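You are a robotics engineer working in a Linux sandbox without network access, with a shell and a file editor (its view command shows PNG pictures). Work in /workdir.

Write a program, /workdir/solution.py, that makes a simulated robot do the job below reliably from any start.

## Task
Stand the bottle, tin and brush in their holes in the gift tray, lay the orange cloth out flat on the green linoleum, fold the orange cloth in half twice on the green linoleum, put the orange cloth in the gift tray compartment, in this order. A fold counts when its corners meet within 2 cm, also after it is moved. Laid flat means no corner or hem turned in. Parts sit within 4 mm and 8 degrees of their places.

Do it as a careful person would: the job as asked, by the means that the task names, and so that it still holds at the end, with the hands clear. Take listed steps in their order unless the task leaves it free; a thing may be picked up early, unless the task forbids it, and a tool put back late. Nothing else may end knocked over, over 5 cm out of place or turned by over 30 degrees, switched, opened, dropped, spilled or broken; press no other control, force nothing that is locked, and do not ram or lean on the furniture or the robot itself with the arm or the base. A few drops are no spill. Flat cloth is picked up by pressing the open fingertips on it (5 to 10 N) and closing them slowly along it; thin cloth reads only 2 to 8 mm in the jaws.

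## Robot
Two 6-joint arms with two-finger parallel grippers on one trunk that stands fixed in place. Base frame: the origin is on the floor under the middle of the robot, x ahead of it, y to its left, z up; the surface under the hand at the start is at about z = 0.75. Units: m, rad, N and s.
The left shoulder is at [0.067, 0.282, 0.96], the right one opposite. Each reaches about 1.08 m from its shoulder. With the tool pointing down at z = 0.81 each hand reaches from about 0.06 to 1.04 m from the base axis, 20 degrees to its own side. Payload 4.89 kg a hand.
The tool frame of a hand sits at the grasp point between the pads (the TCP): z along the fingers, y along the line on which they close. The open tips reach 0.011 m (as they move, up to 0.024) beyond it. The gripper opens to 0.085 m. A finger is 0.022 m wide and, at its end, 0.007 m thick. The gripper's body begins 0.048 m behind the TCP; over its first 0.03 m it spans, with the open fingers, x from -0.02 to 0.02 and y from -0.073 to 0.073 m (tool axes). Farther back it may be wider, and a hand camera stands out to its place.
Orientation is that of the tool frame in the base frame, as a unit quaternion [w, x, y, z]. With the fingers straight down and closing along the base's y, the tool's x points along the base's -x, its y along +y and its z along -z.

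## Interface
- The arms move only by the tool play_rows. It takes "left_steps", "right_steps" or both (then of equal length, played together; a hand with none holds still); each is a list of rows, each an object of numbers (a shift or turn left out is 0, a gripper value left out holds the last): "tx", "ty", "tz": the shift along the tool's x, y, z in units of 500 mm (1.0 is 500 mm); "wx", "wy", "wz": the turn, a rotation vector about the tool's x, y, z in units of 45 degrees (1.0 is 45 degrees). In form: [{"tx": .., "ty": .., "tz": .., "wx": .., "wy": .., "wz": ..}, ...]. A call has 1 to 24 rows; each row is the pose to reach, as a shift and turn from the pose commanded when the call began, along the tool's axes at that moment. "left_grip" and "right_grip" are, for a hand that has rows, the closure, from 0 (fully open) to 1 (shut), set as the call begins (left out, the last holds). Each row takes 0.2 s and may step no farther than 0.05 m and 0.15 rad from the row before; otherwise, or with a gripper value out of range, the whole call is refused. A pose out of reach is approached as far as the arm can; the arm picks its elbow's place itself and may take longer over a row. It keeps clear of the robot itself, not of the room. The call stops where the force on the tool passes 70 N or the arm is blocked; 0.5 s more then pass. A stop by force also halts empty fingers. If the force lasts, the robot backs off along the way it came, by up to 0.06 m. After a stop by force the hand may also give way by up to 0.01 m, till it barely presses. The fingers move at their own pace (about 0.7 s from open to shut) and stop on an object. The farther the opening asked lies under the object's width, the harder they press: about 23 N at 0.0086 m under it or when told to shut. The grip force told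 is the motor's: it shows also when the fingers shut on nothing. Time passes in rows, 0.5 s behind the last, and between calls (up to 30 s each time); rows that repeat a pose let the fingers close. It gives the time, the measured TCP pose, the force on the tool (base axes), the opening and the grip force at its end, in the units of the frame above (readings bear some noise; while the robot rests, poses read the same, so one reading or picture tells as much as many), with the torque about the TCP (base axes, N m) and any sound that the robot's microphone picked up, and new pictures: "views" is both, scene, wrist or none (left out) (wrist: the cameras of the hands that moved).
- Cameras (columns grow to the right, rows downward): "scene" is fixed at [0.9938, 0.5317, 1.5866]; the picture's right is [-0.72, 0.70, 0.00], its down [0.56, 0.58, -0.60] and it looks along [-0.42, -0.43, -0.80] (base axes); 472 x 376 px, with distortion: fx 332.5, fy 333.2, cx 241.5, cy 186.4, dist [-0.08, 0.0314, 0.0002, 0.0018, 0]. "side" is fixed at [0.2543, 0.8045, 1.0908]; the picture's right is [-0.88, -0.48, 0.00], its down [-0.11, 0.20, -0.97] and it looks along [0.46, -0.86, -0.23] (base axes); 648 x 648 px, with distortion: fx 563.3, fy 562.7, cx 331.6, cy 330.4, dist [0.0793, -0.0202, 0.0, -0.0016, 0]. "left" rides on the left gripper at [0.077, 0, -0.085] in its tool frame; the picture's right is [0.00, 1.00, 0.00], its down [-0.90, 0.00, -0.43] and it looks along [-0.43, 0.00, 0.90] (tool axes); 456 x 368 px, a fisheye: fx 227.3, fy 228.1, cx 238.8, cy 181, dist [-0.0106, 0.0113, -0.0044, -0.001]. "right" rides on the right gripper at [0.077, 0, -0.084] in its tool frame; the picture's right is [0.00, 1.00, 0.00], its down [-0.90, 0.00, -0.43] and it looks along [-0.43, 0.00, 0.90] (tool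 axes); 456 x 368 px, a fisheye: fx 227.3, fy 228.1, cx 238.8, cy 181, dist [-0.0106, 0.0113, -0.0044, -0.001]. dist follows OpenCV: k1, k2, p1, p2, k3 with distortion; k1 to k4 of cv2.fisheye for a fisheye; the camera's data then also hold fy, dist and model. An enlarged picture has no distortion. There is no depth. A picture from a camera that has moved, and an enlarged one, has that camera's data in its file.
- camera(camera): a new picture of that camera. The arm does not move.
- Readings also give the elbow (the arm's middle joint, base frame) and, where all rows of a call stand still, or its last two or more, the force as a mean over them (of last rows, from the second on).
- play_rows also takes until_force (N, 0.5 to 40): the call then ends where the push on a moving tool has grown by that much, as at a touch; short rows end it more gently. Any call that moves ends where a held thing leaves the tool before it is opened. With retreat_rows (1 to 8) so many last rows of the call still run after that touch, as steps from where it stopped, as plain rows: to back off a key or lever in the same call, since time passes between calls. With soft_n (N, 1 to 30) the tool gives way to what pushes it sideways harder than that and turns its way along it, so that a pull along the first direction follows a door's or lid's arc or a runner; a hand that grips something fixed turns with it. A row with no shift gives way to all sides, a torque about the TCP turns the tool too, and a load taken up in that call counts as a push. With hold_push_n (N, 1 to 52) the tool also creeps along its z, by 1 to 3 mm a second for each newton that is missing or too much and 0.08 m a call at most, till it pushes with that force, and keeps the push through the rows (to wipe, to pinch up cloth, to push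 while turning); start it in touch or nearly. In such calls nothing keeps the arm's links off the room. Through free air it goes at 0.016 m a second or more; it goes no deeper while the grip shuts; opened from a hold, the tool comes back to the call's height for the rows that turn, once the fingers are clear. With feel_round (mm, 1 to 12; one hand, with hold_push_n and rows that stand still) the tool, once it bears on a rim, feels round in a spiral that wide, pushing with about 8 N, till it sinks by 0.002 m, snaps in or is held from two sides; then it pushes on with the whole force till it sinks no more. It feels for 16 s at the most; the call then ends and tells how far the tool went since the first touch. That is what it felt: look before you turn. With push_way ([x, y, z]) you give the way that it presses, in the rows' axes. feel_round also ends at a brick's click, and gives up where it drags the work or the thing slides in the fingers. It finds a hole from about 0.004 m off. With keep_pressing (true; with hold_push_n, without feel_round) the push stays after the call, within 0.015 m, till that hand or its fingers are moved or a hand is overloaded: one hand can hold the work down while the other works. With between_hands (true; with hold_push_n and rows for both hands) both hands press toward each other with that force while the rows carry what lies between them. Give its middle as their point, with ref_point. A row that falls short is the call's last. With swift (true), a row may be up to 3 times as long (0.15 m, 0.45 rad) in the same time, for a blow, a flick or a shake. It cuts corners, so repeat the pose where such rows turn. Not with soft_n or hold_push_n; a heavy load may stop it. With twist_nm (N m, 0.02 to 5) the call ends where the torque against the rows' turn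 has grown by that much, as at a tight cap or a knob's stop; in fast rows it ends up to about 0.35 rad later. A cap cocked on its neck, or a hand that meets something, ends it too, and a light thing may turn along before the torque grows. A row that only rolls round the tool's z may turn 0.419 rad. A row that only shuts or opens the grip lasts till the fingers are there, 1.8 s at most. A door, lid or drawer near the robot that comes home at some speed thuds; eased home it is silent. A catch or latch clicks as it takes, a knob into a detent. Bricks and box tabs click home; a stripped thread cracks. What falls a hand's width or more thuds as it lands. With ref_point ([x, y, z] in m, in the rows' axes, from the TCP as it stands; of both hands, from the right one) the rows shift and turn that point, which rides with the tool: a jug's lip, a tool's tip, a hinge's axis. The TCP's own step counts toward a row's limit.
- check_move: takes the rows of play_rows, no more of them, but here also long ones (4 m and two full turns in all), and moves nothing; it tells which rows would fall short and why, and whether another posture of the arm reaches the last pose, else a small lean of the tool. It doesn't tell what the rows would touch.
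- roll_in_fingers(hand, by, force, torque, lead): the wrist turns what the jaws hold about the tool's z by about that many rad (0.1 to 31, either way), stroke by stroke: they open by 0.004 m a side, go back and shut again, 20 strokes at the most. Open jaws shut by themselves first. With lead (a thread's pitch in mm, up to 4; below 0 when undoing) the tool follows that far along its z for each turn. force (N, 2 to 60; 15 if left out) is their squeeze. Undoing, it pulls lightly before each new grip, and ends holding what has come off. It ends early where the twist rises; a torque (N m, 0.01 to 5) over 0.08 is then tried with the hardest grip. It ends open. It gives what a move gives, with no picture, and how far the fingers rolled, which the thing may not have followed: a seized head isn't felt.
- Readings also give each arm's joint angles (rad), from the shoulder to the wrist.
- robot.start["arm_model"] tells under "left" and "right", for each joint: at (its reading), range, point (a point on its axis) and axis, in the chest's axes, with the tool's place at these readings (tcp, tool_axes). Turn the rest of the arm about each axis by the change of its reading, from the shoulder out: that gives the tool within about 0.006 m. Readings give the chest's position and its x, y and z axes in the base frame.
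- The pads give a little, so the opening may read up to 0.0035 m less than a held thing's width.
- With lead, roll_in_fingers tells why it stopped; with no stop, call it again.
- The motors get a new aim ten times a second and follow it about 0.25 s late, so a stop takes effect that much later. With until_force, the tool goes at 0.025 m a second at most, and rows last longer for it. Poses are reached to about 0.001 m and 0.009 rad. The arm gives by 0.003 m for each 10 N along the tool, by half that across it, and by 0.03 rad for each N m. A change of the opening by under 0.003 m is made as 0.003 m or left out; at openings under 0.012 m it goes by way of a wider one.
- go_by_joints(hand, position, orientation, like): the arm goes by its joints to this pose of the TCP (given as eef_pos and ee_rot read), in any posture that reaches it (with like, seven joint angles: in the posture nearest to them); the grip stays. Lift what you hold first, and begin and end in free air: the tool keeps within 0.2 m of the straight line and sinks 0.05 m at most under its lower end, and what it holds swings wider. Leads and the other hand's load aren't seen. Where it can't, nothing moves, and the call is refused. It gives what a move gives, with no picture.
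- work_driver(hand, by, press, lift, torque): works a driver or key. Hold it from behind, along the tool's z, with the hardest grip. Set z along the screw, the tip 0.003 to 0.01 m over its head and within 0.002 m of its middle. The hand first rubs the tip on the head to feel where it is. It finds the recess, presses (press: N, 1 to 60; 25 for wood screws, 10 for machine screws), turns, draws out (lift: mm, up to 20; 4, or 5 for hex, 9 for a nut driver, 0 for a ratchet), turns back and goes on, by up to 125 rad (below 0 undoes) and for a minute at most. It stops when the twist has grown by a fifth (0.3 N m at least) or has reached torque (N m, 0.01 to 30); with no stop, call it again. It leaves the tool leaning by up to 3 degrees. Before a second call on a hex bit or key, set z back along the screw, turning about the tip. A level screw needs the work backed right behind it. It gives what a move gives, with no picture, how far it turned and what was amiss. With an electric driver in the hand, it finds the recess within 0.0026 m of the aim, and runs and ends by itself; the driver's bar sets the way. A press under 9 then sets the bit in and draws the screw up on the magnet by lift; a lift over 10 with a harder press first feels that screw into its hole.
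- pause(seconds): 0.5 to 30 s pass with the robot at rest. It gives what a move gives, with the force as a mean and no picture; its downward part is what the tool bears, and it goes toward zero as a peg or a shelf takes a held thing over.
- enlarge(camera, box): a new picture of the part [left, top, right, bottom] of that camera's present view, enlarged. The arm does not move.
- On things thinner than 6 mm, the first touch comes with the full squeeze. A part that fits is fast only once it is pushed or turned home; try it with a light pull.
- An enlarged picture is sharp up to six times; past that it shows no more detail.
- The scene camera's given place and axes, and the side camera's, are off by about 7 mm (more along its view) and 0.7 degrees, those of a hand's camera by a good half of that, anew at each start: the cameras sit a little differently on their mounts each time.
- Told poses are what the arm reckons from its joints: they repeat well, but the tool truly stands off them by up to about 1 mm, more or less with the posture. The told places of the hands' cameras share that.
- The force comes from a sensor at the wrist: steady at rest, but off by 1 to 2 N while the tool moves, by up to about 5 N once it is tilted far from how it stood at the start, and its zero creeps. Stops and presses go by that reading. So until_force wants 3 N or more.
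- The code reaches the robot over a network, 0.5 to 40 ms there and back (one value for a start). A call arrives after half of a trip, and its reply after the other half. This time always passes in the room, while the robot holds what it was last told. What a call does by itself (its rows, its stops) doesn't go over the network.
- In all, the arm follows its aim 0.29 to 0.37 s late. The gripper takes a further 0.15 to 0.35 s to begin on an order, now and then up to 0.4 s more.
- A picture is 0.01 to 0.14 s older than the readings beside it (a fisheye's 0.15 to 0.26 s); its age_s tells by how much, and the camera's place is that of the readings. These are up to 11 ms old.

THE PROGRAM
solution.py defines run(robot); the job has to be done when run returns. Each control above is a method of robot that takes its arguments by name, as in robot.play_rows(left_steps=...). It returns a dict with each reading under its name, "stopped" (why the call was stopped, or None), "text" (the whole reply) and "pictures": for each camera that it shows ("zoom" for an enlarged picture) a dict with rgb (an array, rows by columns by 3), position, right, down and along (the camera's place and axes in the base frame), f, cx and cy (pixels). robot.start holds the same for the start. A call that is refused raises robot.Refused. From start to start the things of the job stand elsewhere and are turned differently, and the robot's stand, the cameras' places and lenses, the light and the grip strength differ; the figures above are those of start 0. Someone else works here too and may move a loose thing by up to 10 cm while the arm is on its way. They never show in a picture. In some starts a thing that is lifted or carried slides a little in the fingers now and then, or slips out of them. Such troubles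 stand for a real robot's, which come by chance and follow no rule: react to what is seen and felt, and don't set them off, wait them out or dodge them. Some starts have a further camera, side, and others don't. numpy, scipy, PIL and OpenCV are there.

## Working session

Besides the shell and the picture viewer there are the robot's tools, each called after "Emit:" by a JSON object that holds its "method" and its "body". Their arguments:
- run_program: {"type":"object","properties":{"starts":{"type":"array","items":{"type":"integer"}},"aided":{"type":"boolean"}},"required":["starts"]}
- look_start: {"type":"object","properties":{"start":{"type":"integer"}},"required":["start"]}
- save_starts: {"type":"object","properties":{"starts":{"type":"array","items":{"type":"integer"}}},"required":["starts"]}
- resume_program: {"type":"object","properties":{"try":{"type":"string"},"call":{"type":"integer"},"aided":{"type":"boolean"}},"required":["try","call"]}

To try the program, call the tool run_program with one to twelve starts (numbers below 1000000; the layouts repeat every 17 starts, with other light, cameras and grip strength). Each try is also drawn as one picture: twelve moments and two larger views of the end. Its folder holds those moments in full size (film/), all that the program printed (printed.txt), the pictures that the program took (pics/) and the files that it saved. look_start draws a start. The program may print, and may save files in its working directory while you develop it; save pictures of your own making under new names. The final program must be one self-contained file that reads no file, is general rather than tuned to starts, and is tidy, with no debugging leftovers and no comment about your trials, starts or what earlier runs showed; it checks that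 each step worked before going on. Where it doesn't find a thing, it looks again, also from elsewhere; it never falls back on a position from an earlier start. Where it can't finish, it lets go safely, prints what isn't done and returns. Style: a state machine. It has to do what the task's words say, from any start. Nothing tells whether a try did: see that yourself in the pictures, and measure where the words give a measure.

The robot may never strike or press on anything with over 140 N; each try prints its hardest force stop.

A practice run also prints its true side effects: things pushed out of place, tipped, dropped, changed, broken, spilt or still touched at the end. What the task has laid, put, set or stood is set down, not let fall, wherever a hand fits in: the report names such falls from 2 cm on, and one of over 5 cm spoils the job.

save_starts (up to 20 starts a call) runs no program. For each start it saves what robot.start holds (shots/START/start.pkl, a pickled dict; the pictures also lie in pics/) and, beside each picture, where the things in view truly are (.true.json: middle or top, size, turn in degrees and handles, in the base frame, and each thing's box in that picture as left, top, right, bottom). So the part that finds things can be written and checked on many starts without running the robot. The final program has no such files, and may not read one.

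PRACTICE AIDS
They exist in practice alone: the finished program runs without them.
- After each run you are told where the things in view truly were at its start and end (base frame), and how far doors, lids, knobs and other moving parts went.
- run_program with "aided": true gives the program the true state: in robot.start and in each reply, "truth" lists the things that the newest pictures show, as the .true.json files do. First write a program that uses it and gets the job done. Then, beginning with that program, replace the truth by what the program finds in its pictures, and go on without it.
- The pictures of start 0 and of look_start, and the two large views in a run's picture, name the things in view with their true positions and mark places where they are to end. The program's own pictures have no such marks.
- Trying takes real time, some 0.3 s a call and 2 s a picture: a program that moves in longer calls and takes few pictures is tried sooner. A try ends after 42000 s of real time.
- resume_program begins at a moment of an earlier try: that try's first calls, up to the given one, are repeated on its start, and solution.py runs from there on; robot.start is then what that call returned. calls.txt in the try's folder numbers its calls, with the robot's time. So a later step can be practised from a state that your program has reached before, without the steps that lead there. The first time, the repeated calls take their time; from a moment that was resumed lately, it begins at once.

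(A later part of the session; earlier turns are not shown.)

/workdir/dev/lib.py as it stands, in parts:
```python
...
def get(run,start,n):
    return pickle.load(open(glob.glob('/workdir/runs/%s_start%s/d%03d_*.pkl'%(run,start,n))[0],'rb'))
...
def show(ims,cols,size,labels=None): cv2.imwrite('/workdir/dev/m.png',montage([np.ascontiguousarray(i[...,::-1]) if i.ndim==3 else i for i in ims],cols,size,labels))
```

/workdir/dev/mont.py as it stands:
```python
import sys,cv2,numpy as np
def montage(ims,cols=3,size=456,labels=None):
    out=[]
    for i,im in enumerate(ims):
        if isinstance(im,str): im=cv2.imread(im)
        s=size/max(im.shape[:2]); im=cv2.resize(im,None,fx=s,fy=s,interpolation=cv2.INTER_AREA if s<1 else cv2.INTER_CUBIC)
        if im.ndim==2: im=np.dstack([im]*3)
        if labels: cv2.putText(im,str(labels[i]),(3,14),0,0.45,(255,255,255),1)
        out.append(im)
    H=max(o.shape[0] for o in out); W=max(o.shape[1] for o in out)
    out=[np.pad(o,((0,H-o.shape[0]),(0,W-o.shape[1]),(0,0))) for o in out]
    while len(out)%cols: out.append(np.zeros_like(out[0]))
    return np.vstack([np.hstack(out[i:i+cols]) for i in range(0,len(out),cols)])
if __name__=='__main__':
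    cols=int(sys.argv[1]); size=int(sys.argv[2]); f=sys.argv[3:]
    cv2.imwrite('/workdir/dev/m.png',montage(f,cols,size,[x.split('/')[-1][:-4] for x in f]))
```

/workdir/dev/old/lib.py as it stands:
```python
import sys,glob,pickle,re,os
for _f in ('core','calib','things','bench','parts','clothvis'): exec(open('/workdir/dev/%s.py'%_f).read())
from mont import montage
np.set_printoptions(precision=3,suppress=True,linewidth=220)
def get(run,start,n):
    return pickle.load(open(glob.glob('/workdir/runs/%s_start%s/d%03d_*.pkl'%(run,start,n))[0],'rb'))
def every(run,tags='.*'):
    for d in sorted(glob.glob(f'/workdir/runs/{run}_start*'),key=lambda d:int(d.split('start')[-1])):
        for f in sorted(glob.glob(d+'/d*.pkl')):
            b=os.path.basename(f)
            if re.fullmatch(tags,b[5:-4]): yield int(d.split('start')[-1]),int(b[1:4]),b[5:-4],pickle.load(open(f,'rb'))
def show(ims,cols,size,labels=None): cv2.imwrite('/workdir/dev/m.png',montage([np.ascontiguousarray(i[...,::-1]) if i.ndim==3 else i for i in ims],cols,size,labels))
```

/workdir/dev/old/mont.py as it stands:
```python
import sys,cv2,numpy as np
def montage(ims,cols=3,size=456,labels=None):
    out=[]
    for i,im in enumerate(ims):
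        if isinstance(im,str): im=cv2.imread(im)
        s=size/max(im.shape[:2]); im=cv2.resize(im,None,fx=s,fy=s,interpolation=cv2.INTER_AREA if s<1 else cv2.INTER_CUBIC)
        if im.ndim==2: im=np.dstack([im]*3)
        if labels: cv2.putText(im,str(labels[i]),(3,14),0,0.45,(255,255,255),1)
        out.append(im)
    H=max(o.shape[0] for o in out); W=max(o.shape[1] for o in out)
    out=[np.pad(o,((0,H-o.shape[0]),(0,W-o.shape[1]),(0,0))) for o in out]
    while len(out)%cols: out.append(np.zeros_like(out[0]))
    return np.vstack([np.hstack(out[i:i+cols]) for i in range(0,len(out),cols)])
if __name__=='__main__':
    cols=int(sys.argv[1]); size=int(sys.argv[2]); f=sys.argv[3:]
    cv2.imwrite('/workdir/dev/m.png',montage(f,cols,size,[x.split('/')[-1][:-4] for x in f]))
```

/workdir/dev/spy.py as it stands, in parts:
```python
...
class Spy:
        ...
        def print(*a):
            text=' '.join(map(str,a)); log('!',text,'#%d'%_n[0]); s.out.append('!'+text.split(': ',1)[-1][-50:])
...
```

```bash
cd /workdir/dev; cat lib.py; for s in 63 64 65 66 67 68 69 70 71 72 73 74; do echo == $s; awk '/^> make_room/{exit} /^> set_in/{p=1} /^> stands/{p=0} p&&/fit tray/{printf "%s %s %s|", $3,$4,$5} /^=/{print}' ../runs/028_start$s/log.txt; done
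```

```text
import sys,glob,pickle,re,os
for _f in ('core','calib','things','bench','parts','clothvis','cloth','lay','fold','job'): exec(open('/workdir/dev/%s.py'%_f).read())
from mont import montage
np.set_printoptions(precision=3,suppress=True,linewidth=220)
def get(run,start,n):
    return pickle.load(open(glob.glob('/workdir/runs/%s_start%s/d%03d_*.pkl'%(run,start,n))[0],'rb'))
def every(run,tags='.*'):
    for d in sorted(glob.glob(f'/workdir/runs/{run}_start*'),key=lambda d:int(d.split('start')[-1])):
        for f in sorted(glob.glob(d+'/d*.pkl')):
            b=os.path.basename(f)
            if re.fullmatch(tags,b[5:-4]): yield int(d.split('start')[-1]),int(b[1:4]),b[5:-4],pickle.load(open(f,'rb'))
def show(ims,cols,size,labels=None): cv2.imwrite('/workdir/dev/m.png',montage([np.ascontiguousarray(i[...,::-1]) if i.ndim==3 else i for i in ims],cols,size,labels))
== 63
#20 0.99 (-2,-1)|#21 1.00 (-1,0)|= True {'foot_top_z': [0.758, 0.847], 'tilt': 0}
#27 0.75 (-1,0)|#28 0.99 (-1,0)|= True {'foot_top_z': [0.768, 0.798], 'tilt': 0}
#34 0.56 (-2,-7)|#35 0.62 (-2,-6)|= True {'foot_top_z': [0.76, 0.821], 'tilt': 25}
== 64
#21 0.96 (0,-1)|#22 0.99 (0,-1)|= True {'foot_top_z': [0.758, 0.847], 'tilt': 0}
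#29 0.73 (1,-1)|#30 0.91 (1,0)|= True {'foot_top_z': [0.768, 0.798], 'tilt': 0}
#36 0.50 (2,-1)|#37 0.61 (0,-6)|= False {'foot_top_z': [0.76, 0.821], 'tilt': 24}
#44 0.60 (1,0)|#45 0.61 (0,-6)|= False {'foot_top_z': [0.76, 0.824], 'tilt': 27}
#51 0.56 (1,0)|#52 0.61 (0,-6)|= False {'foot_top_z': [0.76, 0.825], 'tilt': 29}
#58 0.56 (1,0)|#59 0.61 (0,-6)|= False {'foot_top_z': [0.761, 0.824], 'tilt': 29}
#65 0.54 (2,-1)|#66 0.61 (1,-6)|= False {'foot_top_z': [0.761, 0.825], 'tilt': 29}
#78 0.62 (1,0)|#79 0.65 (1,-6)|= True {'foot_top_z': [0.76, 0.821], 'tilt': 24}
== 65
#20 0.85 (-1,-1)|#21 0.81 (0,0)|= True {'foot_top_z': [0.758, 0.847], 'tilt': 0}
#32 0.72 (0,-1)|#33 0.92 (-1,-1)|= True {'foot_top_z': [0.768, 0.798], 'tilt': 0}
#39 0.50 (0,-1)|#40 0.75 (-1,0)|= True {'foot_top_z': [0.762, 0.802], 'tilt': 0}
== 66
#20 1.00 (0,0)|#21 1.00 (0,1)|= True {'foot_top_z': [0.758, 0.847], 'tilt': 0}
#27 0.87 (0,0)|#28 0.94 (0,0)|= True {'foot_top_z': [0.768, 0.798], 'tilt': 0}
#34 0.91 (0,-1)|#35 1.00 (1,-2)|= True {'foot_top_z': [0.762, 0.802], 'tilt': 0}
== 67
#20 0.84 (-1,-1)|#21 0.99 (0,0)|= True {'foot_top_z': [0.758, 0.847], 'tilt': 0}
#33 0.71 (0,-1)|#34 0.99 (0,-1)|= True {'foot_top_z': [0.768, 0.798], 'tilt': 0}
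#40 0.59 (-1,-2)|#41 0.58 (-3,-7)|#42 0.56 (46,10)|#42 0.28 (43,3)|#43 0.50 (47,10)|#44 0.79 (46,12)|#45 0.64 (46,11)|#46 0.60 (45,9)|#52 0.00 (42,10)|#53 0.24 (0,0)|#53 0.66 (0,0)|#56 0.89 (0,-1)|#57 0.85 (0,-1)|= True {'foot_top_z': [0.762, 0.802], 'tilt': 0}
== 68
#20 0.96 (-1,-1)|#21 0.89 (-1,0)|= True {'foot_top_z': [0.758, 0.847], 'tilt': 0}
#27 0.89 (-1,0)|#28 0.90 (0,-1)|= True {'foot_top_z': [0.768, 0.798], 'tilt': 0}
#34 0.77 (2,-3)|#35 0.69 (2,-2)|= True {'foot_top_z': [0.762, 0.802], 'tilt': 0}
== 69
#20 0.99 (-2,1)|#21 0.60 (-1,1)|= True {'foot_top_z': [0.758, 0.847], 'tilt': 0}
#27 0.91 (-1,0)|#28 0.86 (-1,0)|= True {'foot_top_z': [0.768, 0.798], 'tilt': 0}
#34 0.82 (0,0)|#35 1.00 (2,0)|= True {'foot_top_z': [0.762, 0.802], 'tilt': 0}
== 70
#20 0.97 (0,0)|#21 1.00 (0,1)|= True {'foot_top_z': [0.758, 0.847], 'tilt': 0}
#27 0.82 (0,1)|#28 0.83 (0,0)|= True {'foot_top_z': [0.768, 0.798], 'tilt': 0}
#34 0.87 (0,-1)|#35 1.00 (0,-3)|#53 0.86 (0,-2)|#54 1.00 (0,-3)|= True {'foot_top_z': [0.762, 0.802], 'tilt': 0}
== 71
#23 0.99 (1,-1)|#24 1.00 (2,-1)|= True {'foot_top_z': [0.758, 0.847], 'tilt': 0}
#30 0.93 (1,-1)|#31 0.89 (1,-1)|= True {'foot_top_z': [0.768, 0.798], 'tilt': 0}
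#37 0.88 (2,0)|#38 1.00 (2,1)|= True {'foot_top_z': [0.762, 0.802], 'tilt': 0}
== 72
#20 0.98 (-2,-2)|#21 1.00 (-1,-1)|= True {'foot_top_z': [0.758, 0.847], 'tilt': 0}
#27 0.72 (-2,0)|#28 0.95 (-1,0)|= True {'foot_top_z': [0.768, 0.798], 'tilt': 0}
#34 0.91 (-1,-2)|#35 1.00 (-1,-3)|= True {'foot_top_z': [0.762, 0.802], 'tilt': 0}
== 73
#20 0.78 (0,-1)|#21 0.60 (1,-1)|= True {'foot_top_z': [0.758, 0.847], 'tilt': 0}
#27 0.75 (1,-2)|#28 0.85 (0,-2)|= True {'foot_top_z': [0.768, 0.798], 'tilt': 0}
#34 0.92 (3,-1)|#35 0.98 (4,-1)|= True {'foot_top_z': [0.762, 0.802], 'tilt': 0}
== 74
#21 0.99 (-1,-1)|#22 1.00 (-1,-1)|= True {'foot_top_z': [0.758, 0.847], 'tilt': 0}
#28 0.77 (0,-1)|#29 0.95 (0,-1)|#47 0.74 (0,-1)|#48 0.94 (0,-1)|= True {'foot_top_z': [0.768, 0.798], 'tilt': 0}
#60 0.38 (-1,-5)|#61 0.48 (36,30)|#61 0.18 (31,26)|#62 0.48 (35,30)|#63 0.64 (36,30)|#64 0.64 (35,31)|#65 0.63 (36,31)|#66 0.67 (35,31)|#67 0.63 (36,31)|#68 0.61 (36,31)|#69 0.06 (45,22)|#70 0.34 (-1,0)|#70 0.72 (-1,0)|#73 0.90 (-1,0)|#74 1.00 (-1,-1)|#92 0.91 (-1,0)|#93 1.00 (-1,-2)|= True {'foot_top_z': [0.762, 0.802], 'tilt': 0}
```

```bash
cd /workdir/dev; export PYTHONPATH=$PYTHONPATH:/workdir/dev:/workdir; cat > t42.py <<'E'
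from lib import *
ims=[];lab=[]
for s,n in((63,34),(63,35),(64,37),(67,41),(67,42),(67,44),(74,60),(74,63),(73,35)):
    d=get('028',s,n); p=d['pic']; im=p['rgb'].copy()
    t=[t for t in d['truth'] if t['name']=='oak gift tray'][0]
    print(s,n,t['centre'],t['yaw'],im.shape)
    ims.append(im); lab.append(f'{s} {n}')
show(ims,3,(560,450),lab)
E
python3 t42.py; sed -n '/^> stand_parts #3[67]/,/^> make_room/p' ../runs/028_start67/log.txt | cut -c1-200 | head -70
```

```text
63 34 [0.87, -0.138, 0.765] -101.0 (368, 456, 3)
63 35 [0.87, -0.138, 0.765] -101.0 (456, 456, 3)
64 37 [0.797, -0.248, 0.765] -93.0 (456, 456, 3)
67 41 [0.879, -0.307, 0.765] -121.0 (456, 456, 3)
67 42 [0.878, -0.307, 0.765] -121.0 (368, 456, 3)
67 44 [0.878, -0.307, 0.765] -121.0 (368, 456, 3)
74 60 [0.883, -0.122, 0.765] -93.0 (368, 456, 3)
74 63 [0.883, -0.122, 0.765] -93.0 (368, 456, 3)
73 35 [0.792, -0.07, 0.765] 11.0 (456, 456, 3)
> stand_parts #36 c68 t88
   fit tray #37 0.88 (0,0) 0deg
> measure brush #37 c69 t88
    c70 91.9 4 {'right_grip': 0.0, 'swift': True} r [ 0.65  -0.397  0.872] F[-0.2  0.1  0.1] w84.7  
   loc brush #38 0.76 (2,1) 4deg
   fit brush #38 1.00 (1,0) -0deg
> take brush #38 c71 t92
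    c72 94.9 2 {'right_grip': 0.39, 'swift': True} r [ 0.623 -0.469  0.808] F[-0.1  0.3 -0.1] w52.1  
   loc brush #39 0.74 (2,-2) 4deg
    c74 97.3 2 {'until_force': 6} r [ 0.625 -0.467  0.778] F[-0.1 -0.3  0.2] w52.1  
    c75 98.7 1 {'right_grip': 0.81} r [ 0.625 -0.468  0.774] F[ 0.1 -0.3  0.5] w28.1  
> set_in #39 c75 t99
    c76 101.8 12 {} r [ 0.76  -0.312  0.818] F[-0.2  0.1 -0.2] w28.1  
   fit tray #40 0.59 (-1,-2) 1deg
   fit tray #41 0.58 (-3,-7) 0deg
    c79 103.0 1 {} r [ 0.757 -0.318  0.818] F[0.3 0.  0.2] w28.1  
    c80 104.8 11 {'until_force': 4} r [ 0.757 -0.318  0.804] F[-0.3  0.3  0.8] w28.1 stopped in row 6 (right hand): the force on the tool changed by as much as was asked; the commanded pose now lies o
    c81 122.0 3 {'hold_push_n': 9, 'feel_round': 5, 'push_way': [0.0, 0.0, 1.0]} r [ 0.762 -0.32   0.804] F[1.3 3.2 8.1] w28.1  time: 122.0
! Trouble with standing the parts in their holes: the brush does not go into its hole. #41
    c82 122.8 1 {} r [ 0.76  -0.322  0.815] F[-0.4  0.1  0.1] w28.1  
   loc tray #42 0.25 (43,8) 89deg
   fit tray #42 0.56 (46,10) 90deg
   fit tray #42 0.28 (43,3) 90deg
    c84 124.9 3 {} r [ 0.729 -0.289  0.804] F[-1.3  0.5  6.8] w28.1  
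    c85 125.9 8 {'until_force': 4} r [ 0.729 -0.289  0.804] F[-0.1  0.3  1. ] w28.1 stopped in row 2 (right hand): the force on the tool changed by as much as was asked; the commanded pose now lies on
    c86 127.1 1 {'right_grip': 0.53} r [ 0.729 -0.289  0.805] F[-0.1  0.2  0.2] w39.6  
    c87 127.9 1 {} r [ 0.729 -0.289  0.81 ] F[0. 0. 0.] w39.6  
> let_go #42 c87 t128
    c88 129.2 1 {'right_grip': 0.35} r [ 0.729 -0.289  0.812] F[-0.2  0.  -0.1] w55.7  
    c89 130.2 2 {} r [ 0.728 -0.289  0.87 ] F[ 0.   0.4 -0.4] w55.7  
> stand_parts #42 c89 t130
   fit tray #43 0.50 (47,10) 90deg
> slide (-54,-45) #43 c90 t130
    c91 133.9 10 {'left_grip': 0.0, 'right_grip': 0.0, 'swift': True} l [0.539 0.339 1.04 ] F[ 0.2 -0.5  0.1] w85.2 r [ 0.927 -0.374  0.954] F[ 0.1 -0.4 -0.1] w85.2  
   fit tray #44 0.79 (46,12) 90deg
    c93 136.3 4 {'right_grip': 0.6, 'swift': True} r [ 0.825 -0.39   0.831] F[-0.1  0.1 -0.2] w33.6  
   fit tray #45 0.64 (46,11) 90deg
    c95 137.5 1 {} r [ 0.824 -0.391  0.789] F[0.1 0.1 0. ] w33.6  
    c96 139.0 3 {'until_force': 8} r [ 0.824 -0.391  0.767] F[-0.3  0.   0.2] w33.6  
    c97 140.5 1 {'right_grip': 1.0} r [ 0.824 -0.391  0.765] F[ 0.  -0.7  0.9] w6.0  
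    c98 142.1 5 {} r [ 0.771 -0.435  0.765] F[1.  2.1 0.9] w6.0  
    c99 143.3 1 {'right_grip': 0.7} r [ 0.771 -0.435  0.766] F[-0.3  0.2  0.1] w25.9  
    c100 144.4 2 {} r [ 0.77  -0.436  0.847] F[-0.2  0.  -0.3] w25.9  
   fit tray #46 0.60 (45,9) 90deg
> measure brush #46 c101 t144
    c102 146.4 2 {'right_grip': 0.0, 'swift': True} r [ 0.804 -0.289  0.873] F[ 0.  -0.1  0.1] w84.7  
   loc brush #47 0.11 (59,10) -30deg
   loc lying brush #47 0.42 [ 0.711 -0.281]
   loc upturned brush #47 0.17 [ 0.703 -0.277]
   loc brush #48 0.47 (-6,-1) -10deg
   loc lying brush #48 0.82 [ 0.672 -0.274]
   loc upturned brush #48 0.35 [ 0.802 -0.218]
    c105 149.1 2 {'right_grip': 0.0, 'swift': True} r [ 0.748 -0.274  0.874] F[ 0.4  0.1 -0.3] w84.7  
   loc brush #49 0.54 (-9,1) 10deg
   loc lying brush #49 0.89 [ 0.672 -0.274]
   loc upturned brush #49 0.36 [ 0.688 -0.276]
> set_upright #49 c106 t149
> measure brush #49 c106 t149
    c107 151.0 1 {'right_grip': 0.0, 'swift': True} r [ 0.748 -0.273  0.874] F[ 0.1  0.1 -0.4] w84.7  
   loc brush #50 0.54 (-9,1) 10deg
   loc lying brush #50 0.88 [ 0.672 -0.273]
   loc upturned brush #50 0.37 [ 0.688 -0.276]
> turn_over brush #50 c108 t151
    c109 153.7 4 {'right_grip': 0.02, 'swift': True} r [ 0.671 -0.273  0.804] F[-0.3 -1.1 -1.1] w84.7  
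   loc lying brush #51 0.34 [ 0.672 -0.274]
    c111 156.4 2 {'until_force': 6} r [ 0.671 -0.273  0.768] F[-0.5 -0.8 -1.3] w84.7  
    c112 157.6 1 {'right_grip': 0.44} r [ 0.676 -0.274  0.762] F[-0.8 -1.1 -0.5] w60.0  
    c113 158.7 2 {} r [ 0.677 -0.273  0.812] F[-0.7 -0.7 -2. ] w60.0  
    c114 163.2 13 {} r [ 0.681 -0.274  0.803] F[0.8 0.7 1. ] w60.0  
    c115 164.9 7 {'until_force': 4} r [ 0.681 -0.274  0.783] F[-0.2  1.7  2. ] w60.0 stopped in row 6 (right hand): the force on the tool changed by as much as was asked; the commanded pose now lies oTraceback (most recent call last):
  File "/workdir/dev/t42.py", line 8, in <module>
    show(ims,3,(560,450),lab)
    ~~~~^^^^^^^^^^^^^^^^^^^^^
  File "/workdir/dev/lib.py", line 12, in show
    def show(ims,cols,size,labels=None): cv2.imwrite('/workdir/dev/m.png',montage([np.ascontiguousarray(i[...,::-1]) if i.ndim==3 else i for i in ims],cols,size,labels))
                                                                          ~~~~~~~^^^^^^^^^^^^^^^^^^^^^^^^^^^^^^^^^^^^^^^^^^^^^^^^^^^^^^^^^^^^^^^^^^^^^^^^^^^^^^^^^^^^^^^
  File "/workdir/dev/mont.py", line 6, in montage
    s=size/max(im.shape[:2]); im=cv2.resize(im,None,fx=s,fy=s,interpolation=cv2.INTER_AREA if s<1 else cv2.INTER_CUBIC)
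      ~~~~^~~~~~~~~~~~~~~~~~
TypeError: unsupported operand type(s) for /: 'tuple' and 'int'
```

```bash
cd /workdir/dev; export PYTHONPATH=$PYTHONPATH:/workdir/dev:/workdir; sed -i 's/(560,450)/500/' t42.py; python3 t42.py >/dev/null && echo ok
```

```text
ok
```

View /workdir/dev/m.png

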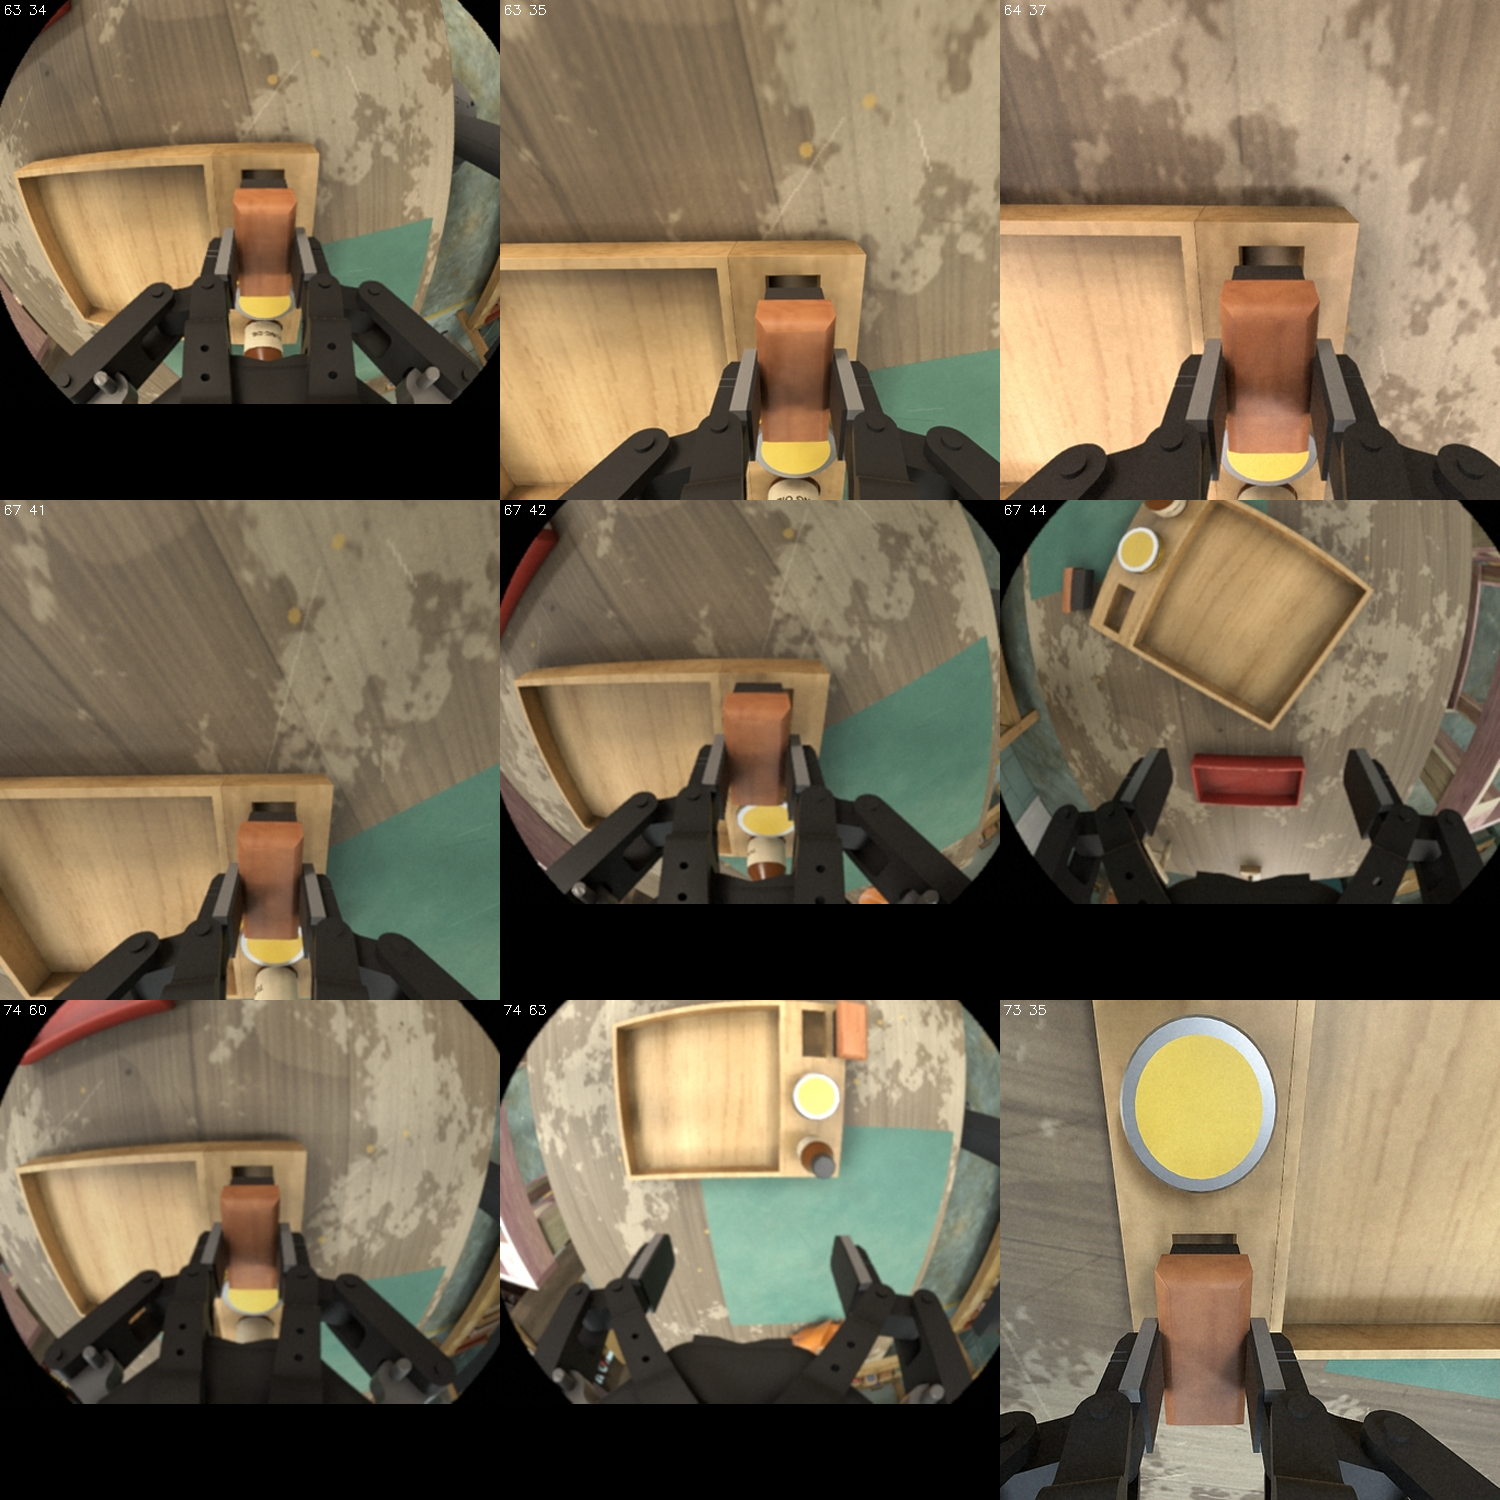

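```bash
cd /workdir/dev; awk '/^> make_room/{exit} /^> set_in #2[0-9]/{p=1} p' ../runs/028_start74/log.txt | grep -vE '^    c.*swift.*F\[.{0,16}\] w[0-9.]+ *$' | cut -c1-170 | sed -E 's/the force on the tool changed.*//' | head -130
```

```text
> set_in #20 c29 t29
    c30 33.2 16 {} r [ 0.775 -0.052  0.824] F[-0.5  0.3 -0.9] w33.6  
   fit tray #21 0.99 (-1,-1) -0deg
   fit tray #22 1.00 (-1,-1) -0deg
    c33 34.5 1 {} r [ 0.776 -0.052  0.824] F[ 0.5  0.1 -0.9] w33.6  
    c34 37.4 12 {'until_force': 4} r [ 0.777 -0.052  0.788] F[0.  0.2 1.2] w33.6 stopped in row 12 (right hand): 
    c35 38.6 1 {'right_grip': 0.45} r [ 0.777 -0.052  0.79 ] F[-0.2  0.2  0.4] w47.2  
    c36 39.7 2 {} r [ 0.776 -0.052  0.867] F[ 0.2 -0.2 -0.8] w47.6  
> stands bottle #22 c36 t40
> measure bottle #22 c36 t40
   loc bottle #23 0.71 (1,0) -47deg
   fit bottle #23 1.00 (0,0) -47deg
   fit tray #24 0.81 (-1,0) 0deg
= True {'foot_top_z': [0.758, 0.847], 'tilt': 0}
> stand_parts #24 c39 t41
   fit tray #25 0.81 (-1,0) 0deg
> measure tin #25 c40 t41
   loc tin #26 0.87 (0,0) -9deg
   fit tin #26 1.00 (0,0) -9deg
> take tin #26 c42 t44
   loc tin #27 0.80 (-1,-1) -9deg
    c45 47.4 2 {'until_force': 6} r [ 0.667 -0.16   0.772] F[0.1 0.3 0.5] w74.4  
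    c46 48.8 1 {'right_grip': 0.55} r [ 0.667 -0.159  0.766] F[0.  0.6 0.5] w49.2  
> set_in #27 c46 t49
    c47 51.9 12 {} r [ 0.78  -0.113  0.81 ] F[-0.6 -0.2 -0.9] w49.2  
   fit tray #28 0.77 (0,-1) -0deg
   fit tray #29 0.95 (0,-1) -0deg
    c50 53.2 1 {} r [ 0.781 -0.113  0.809] F[ 0.   0.1 -1.1] w49.2  
    c51 55.0 9 {'until_force': 4} r [ 0.781 -0.114  0.793] F[-0.5  0.3 -0.4] w49.2 stopped in row 6 (right hand): 
    c52 73.0 3 {'hold_push_n': 9, 'feel_round': 5, 'push_way': [0.0, 0.0, 1.0]} r [ 0.784 -0.109  0.782] F[-3.8  1.8  6.1] w49.2  time: 73.0
    c53 74.7 1 {'right_grip': 0.27} r [ 0.784 -0.109  0.784] F[-0.1  0.2 -0.2] w62.0  
    c54 75.5 1 {} r [ 0.784 -0.11   0.814] F[ 0.2  0.3 -0.3] w62.0  
> stands tin #29 c54 t76
> measure tin #29 c54 t76
   loc tin #30 0.78 (1,0) -79deg
   fit tin #30 1.00 (1,0) -79deg
   loc tin #31 0.71 (0,0) -79deg
   fit tin #31 0.38 (-1,0) -79deg
   loc tin #32 0.78 (1,0) -79deg
   fit tin #32 1.00 (1,0) -79deg
   loc tin #35 0.69 (1,0) -79deg
   loc lying tin #35 0.25 [ 0.779 -0.109]
   loc upturned tin #35 0.06 [ 0.795 -0.029]
   loc tin #36 0.71 (0,1) -79deg
   fit tin #36 0.37 (1,2) -79deg
   loc tin #39 0.69 (1,0) -79deg
   loc lying tin #39 0.25 [ 0.779 -0.111]
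   loc upturned tin #39 0.06 [ 0.795 -0.031]
   loc tin #40 0.69 (-1,0) -79deg
   loc lying tin #40 0.30 [ 0.777 -0.107]
   loc upturned tin #40 0.20 [ 0.784 -0.109]
   fit tin #40 0.34 (-2,1) -79deg
   loc tin #43 0.65 (1,0) -79deg
   loc lying tin #43 0.24 [ 0.779 -0.109]
   loc upturned tin #43 0.07 [ 0.795 -0.029]
! Trouble with standing the parts in their holes: the tin does not show clearly. #43
> let_go #43 c82 t107
> stand_parts #43 c82 t107
   fit tray #44 0.73 (-2,0) 0deg
> measure tin #44 c83 t107
   loc tin #45 0.77 (-1,0) -79deg
   fit tin #45 1.00 (0,0) -79deg
> take tin #45 c85 t111
   loc tin #46 0.77 (1,-1) -79deg
    c88 115.8 2 {'until_force': 6} r [ 0.784 -0.108  0.79 ] F[0.  0.7 0.1] w74.0  
    c89 118.1 1 {'right_grip': 0.55} r [ 0.784 -0.108  0.784] F[-0.6  0.2  3.4] w49.2  
> set_in #46 c89 t118
    c90 119.5 4 {} r [ 0.782 -0.109  0.809] F[ 0.6  0.3 -0.7] w49.2  
   fit tray #47 0.74 (0,-1) 0deg
   fit tray #48 0.94 (0,-1) -0deg
    c93 120.8 1 {} r [ 0.784 -0.11   0.809] F[ 0.8  0.3 -0.8] w49.2  
    c94 123.2 9 {'until_force': 4} r [ 0.784 -0.11   0.784] F[0.5 0.9 0.9] w49.2 stopped in row 9 (right hand): 
    c95 124.4 1 {'right_grip': 0.27} r [ 0.784 -0.11   0.787] F[0.5 0.  0.4] w62.0  
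    c96 125.2 1 {} r [ 0.783 -0.11   0.817] F[ 0.3  0.  -0.7] w62.0  
> stands tin #48 c96 t125
> measure tin #48 c96 t125
   loc tin #49 0.78 (1,-1) -79deg
   fit tin #49 1.00 (1,-1) -79deg
   fit tray #50 0.80 (0,-1) 0deg
= True {'foot_top_z': [0.768, 0.798], 'tilt': 0}
> stand_parts #50 c99 t127
   fit tray #51 0.79 (0,-1) -0deg
> measure brush #51 c100 t127
   loc brush #52 0.84 (1,0) 0deg
   fit brush #52 1.00 (0,0) -0deg
> take brush #52 c102 t130
   loc brush #53 0.25 (11,44) -1deg
! Trouble with standing the parts in their holes: the brush has been moved. #53
> let_go #53 c104 t132
    c105 133.8 1 {'right_grip': 0.2} r [ 0.599 -0.24   0.812] F[ 0.5  0.3 -0.2] w68.0  
    c106 134.8 2 {} r [ 0.599 -0.24   0.873] F[ 0.4  0.2 -0.4] w68.0  
> stand_parts #53 c106 t135
   fit tray #54 0.28 (2,-1) 0deg
   loc tray #55 0.62 (0,-1) 1deg
   fit tray #55 0.38 (-1,0) 0deg
   fit tray #55 0.80 (-1,0) 0deg
> measure brush #55 c109 t138
   loc brush #56 0.12 (4,44) 9deg
   loc lying brush #56 0.05 [ 0.573 -0.265]
   loc upturned brush #56 -0.02 [ 0.623 -0.218]
   loc brush #57 0.43 (2,5) -1deg
   loc lying brush #57 0.29 [ 0.529 -0.194]
   loc upturned brush #57 0.15 [ 0.529 -0.206]
   loc brush #58 0.82 (1,0) -1deg
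   fit brush #58 1.00 (0,0) 0deg
> take brush #58 c114 t143
   loc brush #59 0.59 (2,-1) 9deg
    c117 147.9 2 {'until_force': 6} r [ 0.576 -0.309  0.777] F[0.3 0.1 0.2] w52.0  
    c118 149.3 1 {'right_grip': 0.81} r [ 0.576 -0.309  0.774] F[ 0.3 -0.1  0.2] w28.0  
> set_in #59 c118 t149
    c119 152.3 12 {} r [ 0.778 -0.181  0.817] F[-0.4  0.  -0.3] w28.0  
   fit tray #60 0.38 (-1,-5) 2deg
! Trouble with standing the parts in their holes: the tray is no longer where it was. #60
    c121 153.6 1 {} r [ 0.778 -0.181  0.818] F[ 0.4  0.1 -0.2] w28.0  
   loc tray #61 0.30 (39,20) 85deg
   fit tray #61 0.48 (36,30) -90deg
   fit tray #61 0.18 (31,26) -87deg
    c123 155.7 3 {} r [ 0.747 -0.181  0.804] F[-0.9 -0.5  9.1] w28.0  
    c124 156.7 8 {'until_force': 4} r [ 0.747 -0.181  0.804] F[0.4 0.2 0.7] w28.0 stopped in row 2 (right hand): 
    c125 157.9 1 {'right_grip': 0.53} r [ 0.747 -0.181  0.805] F[0.5 0.4 0.4] w39.6  
    c126 158.8 1 {} r [ 0.747 -0.181  0.81 ] F[ 0.   0.3 -0.2] w39.6  
> let_go #61 c126 t159
    c127 160.0 1 {'right_grip': 0.35} r [ 0.747 -0.181  0.813] F[ 0.1  0.  -0.2] w55.6  
    c128 161.0 2 {} r [ 0.746 -0.181  0.869] F[ 0.4  0.1 -0.2] w55.6  
> stand_parts #61 c128 t161
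   fit tray #62 0.48 (35,30) -90deg
> slide (-21,-56) #62 c129 t161
   fit tray #63 0.64 (36,30) 90deg
    c132 165.4 2 {'right_grip': 0.6, 'swift': True} r [ 0.824 -0.058  0.846] F[0.4 0.1 0.9] w40.4 stopped in row 2 (right hand): the force on the tool passed its limit at
! Trouble with standing the parts in their holes: a move was stopped: stopped in row 2 (right hand): the force on the tool passed its limit at 96 N (the readings are from
```

```bash
cd /workdir/dev; awk '/^> make_room/{exit} /^> set_in #33/{p=1} p' ../runs/028_start70/log.txt | cut -c1-170 | sed -E 's/the force on the tool changed.*//' | head -60
```

```text
> set_in #33 c61 t65
    c62 69.6 18 {} r [ 0.739 -0.309  0.818] F[-0.2 -0.1 -1.2] w28.1  
   fit tray #34 0.87 (0,-1) 0deg
   fit tray #35 1.00 (0,-3) 0deg
    c65 71.0 1 {} r [ 0.74  -0.312  0.818] F[-0.3  0.6 -1.7] w28.1  
    c66 72.8 11 {'until_force': 4} r [ 0.74  -0.312  0.802] F[-0.7  0.4 -0.9] w28.1 stopped in row 7 (right hand): 
    c67 91.1 3 {'hold_push_n': 9, 'feel_round': 5, 'push_way': [0.0, 0.0, 1.0]} r [ 0.742 -0.306  0.784] F[-5.7  1.8  7.4] w28.1  time: 91.1
    c68 92.9 1 {'right_grip': 0.53} r [ 0.742 -0.306  0.785] F[-0.7 -0.1 -0.6] w40.0  
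    c69 93.8 1 {} r [ 0.742 -0.307  0.818] F[-0.8  0.6 -1.1] w40.0  
> stands brush #35 c69 t94
> measure brush #35 c69 t94
    c70 95.5 2 {'right_grip': 0.0, 'swift': True} r [ 0.748 -0.388  0.886] F[-0.4 -0.6 -1.1] w85.1  
   loc brush #36 0.68 (1,-2) 4deg
   loc lying brush #36 0.30 [ 0.743 -0.306]
   loc upturned brush #36 -0.09 [ 0.715 -0.336]
   fit brush #36 1.00 (0,-1) 0deg
    c72 97.7 2 {'right_grip': 0.0, 'swift': True} r [ 0.749 -0.383  0.904] F[-1.5 -0.5 -1.5] w85.1  
   loc brush #37 0.61 (1,-2) 4deg
   loc lying brush #37 0.35 [ 0.742 -0.307]
   loc upturned brush #37 -0.11 [ 0.717 -0.331]
   fit brush #37 0.49 (2,-4) 0deg
    c74 99.9 2 {'right_grip': 0.0, 'swift': True} r [ 0.752 -0.386  0.886] F[-1.5  1.  -0.7] w85.1  
   loc brush #38 0.67 (1,-3) 4deg
   loc lying brush #38 0.32 [ 0.743 -0.307]
   loc upturned brush #38 -0.12 [ 0.719 -0.334]
   fit brush #38 1.00 (0,-1) 0deg
    c76 103.8 6 {'left_grip': 0.0, 'right_grip': 0.0, 'swift': True} l [0.592 0.488 1.039] F[-0.7 -0.8 -0.6] w85.1 r [ 0.778 -0.306  1.044] F[-0.2 -0.2 -0.7] w85.1  
    c78 105.2 2 {'left_grip': 0.0, 'right_grip': 0.0, 'swift': True} l [0.591 0.488 1.039] F[ 0.3  0.3 -0.5] w85.1 r [ 0.787 -0.232  1.044] F[-1.  -0.2 -1.3] w85.1  
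    c80 108.0 4 {'left_grip': 0.0, 'right_grip': 0.0, 'swift': True} l [0.591 0.489 1.039] F[-0.4 -0.2 -0.9] w85.1 r [ 0.875 -0.217  1.044] F[-1.   0.3 -0.4] w85.1  
   loc brush #41 0.69 (1,-4) 4deg
   loc lying brush #41 0.35 [ 0.581 -0.147]
   loc upturned brush #41 0.17 [ 0.581 -0.147]
    c82 111.3 4 {'right_grip': 0.0, 'swift': True} r [ 0.784 -0.374  0.886] F[-0.2 -0.1 -1. ] w85.1  
   loc brush #42 0.69 (1,-2) 4deg
   loc lying brush #42 0.28 [ 0.743 -0.306]
   loc upturned brush #42 -0.10 [ 0.718 -0.334]
   fit brush #42 1.00 (0,-1) 0deg
    c84 113.8 4 {'left_grip': 0.0, 'right_grip': 0.0, 'swift': True} l [0.59  0.489 1.038] F[ 0.6 -0.3 -0.3] w85.1 r [ 0.779 -0.306  1.044] F[-1.  -0.5 -0.9] w85.1  
    c86 115.2 2 {'left_grip': 0.0, 'right_grip': 0.0, 'swift': True} l [0.591 0.489 1.04 ] F[-0.1  1.   0.2] w85.1 r [ 0.788 -0.232  1.043] F[-0.2  0.2 -0.8] w85.1  
    c88 117.1 4 {'left_grip': 0.0, 'right_grip': 0.0, 'swift': True} l [0.591 0.488 1.039] F[ 0.3 -0.8 -0.3] w85.1 r [ 0.875 -0.216  1.045] F[-0.6  0.3 -0.4] w85.1  
   loc brush #45 0.69 (1,-4) 4deg
   loc lying brush #45 0.30 [ 0.581 -0.145]
   loc upturned brush #45 0.15 [ 0.583 -0.181]
    c90 120.3 4 {'right_grip': 0.0, 'swift': True} r [ 0.784 -0.373  0.885] F[-0.4  0.1 -0.7] w85.1  
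   loc brush #46 0.68 (1,-2) 4deg
   loc lying brush #46 0.32 [ 0.743 -0.306]
   loc upturned brush #46 -0.10 [ 0.718 -0.334]
   fit brush #46 1.00 (1,-1) 0deg
    c92 122.9 4 {'left_grip': 0.0, 'right_grip': 0.0, 'swift': True} l [0.591 0.488 1.039] F[0.3 0.1 0.2] w85.1 r [ 0.78  -0.306  1.044] F[-0.3 -0.6 -1. ] w85.1  
    c94 124.4 2 {'left_grip': 0.0, 'right_grip': 0.0, 'swift': True} l [0.591 0.489 1.039] F[0.2 0.  0.1] w85.1 r [ 0.789 -0.232  1.044] F[ 0.   0.1 -1.1] w85.1  
    c96 126.2 4 {'left_grip': 0.0, 'right_grip': 0.0, 'swift': True} l [0.591 0.488 1.039] F[ 0.4 -1.  -0.6] w85.1 r [ 0.875 -0.216  1.044] F[ 0.2  0.  -0.8] w85.1  
   loc brush #49 0.69 (1,-4) 4deg
   loc lying brush #49 0.33 [ 0.581 -0.147]
   loc upturned brush #49 0.16 [ 0.581 -0.165]
! Trouble with standing the parts in their holes: the brush does not show clearly. #49
> let_go #49 c97 t126
> stand_parts #49 c97 t126
   fit tray #50 0.83 (-1,0) -0deg
> measure brush #50 c98 t126
    c99 129.5 4 {'right_grip': 0.0, 'swift': True} r [ 0.784 -0.375  0.886] F[-0.8 -0.4 -0.9] w85.1  
```

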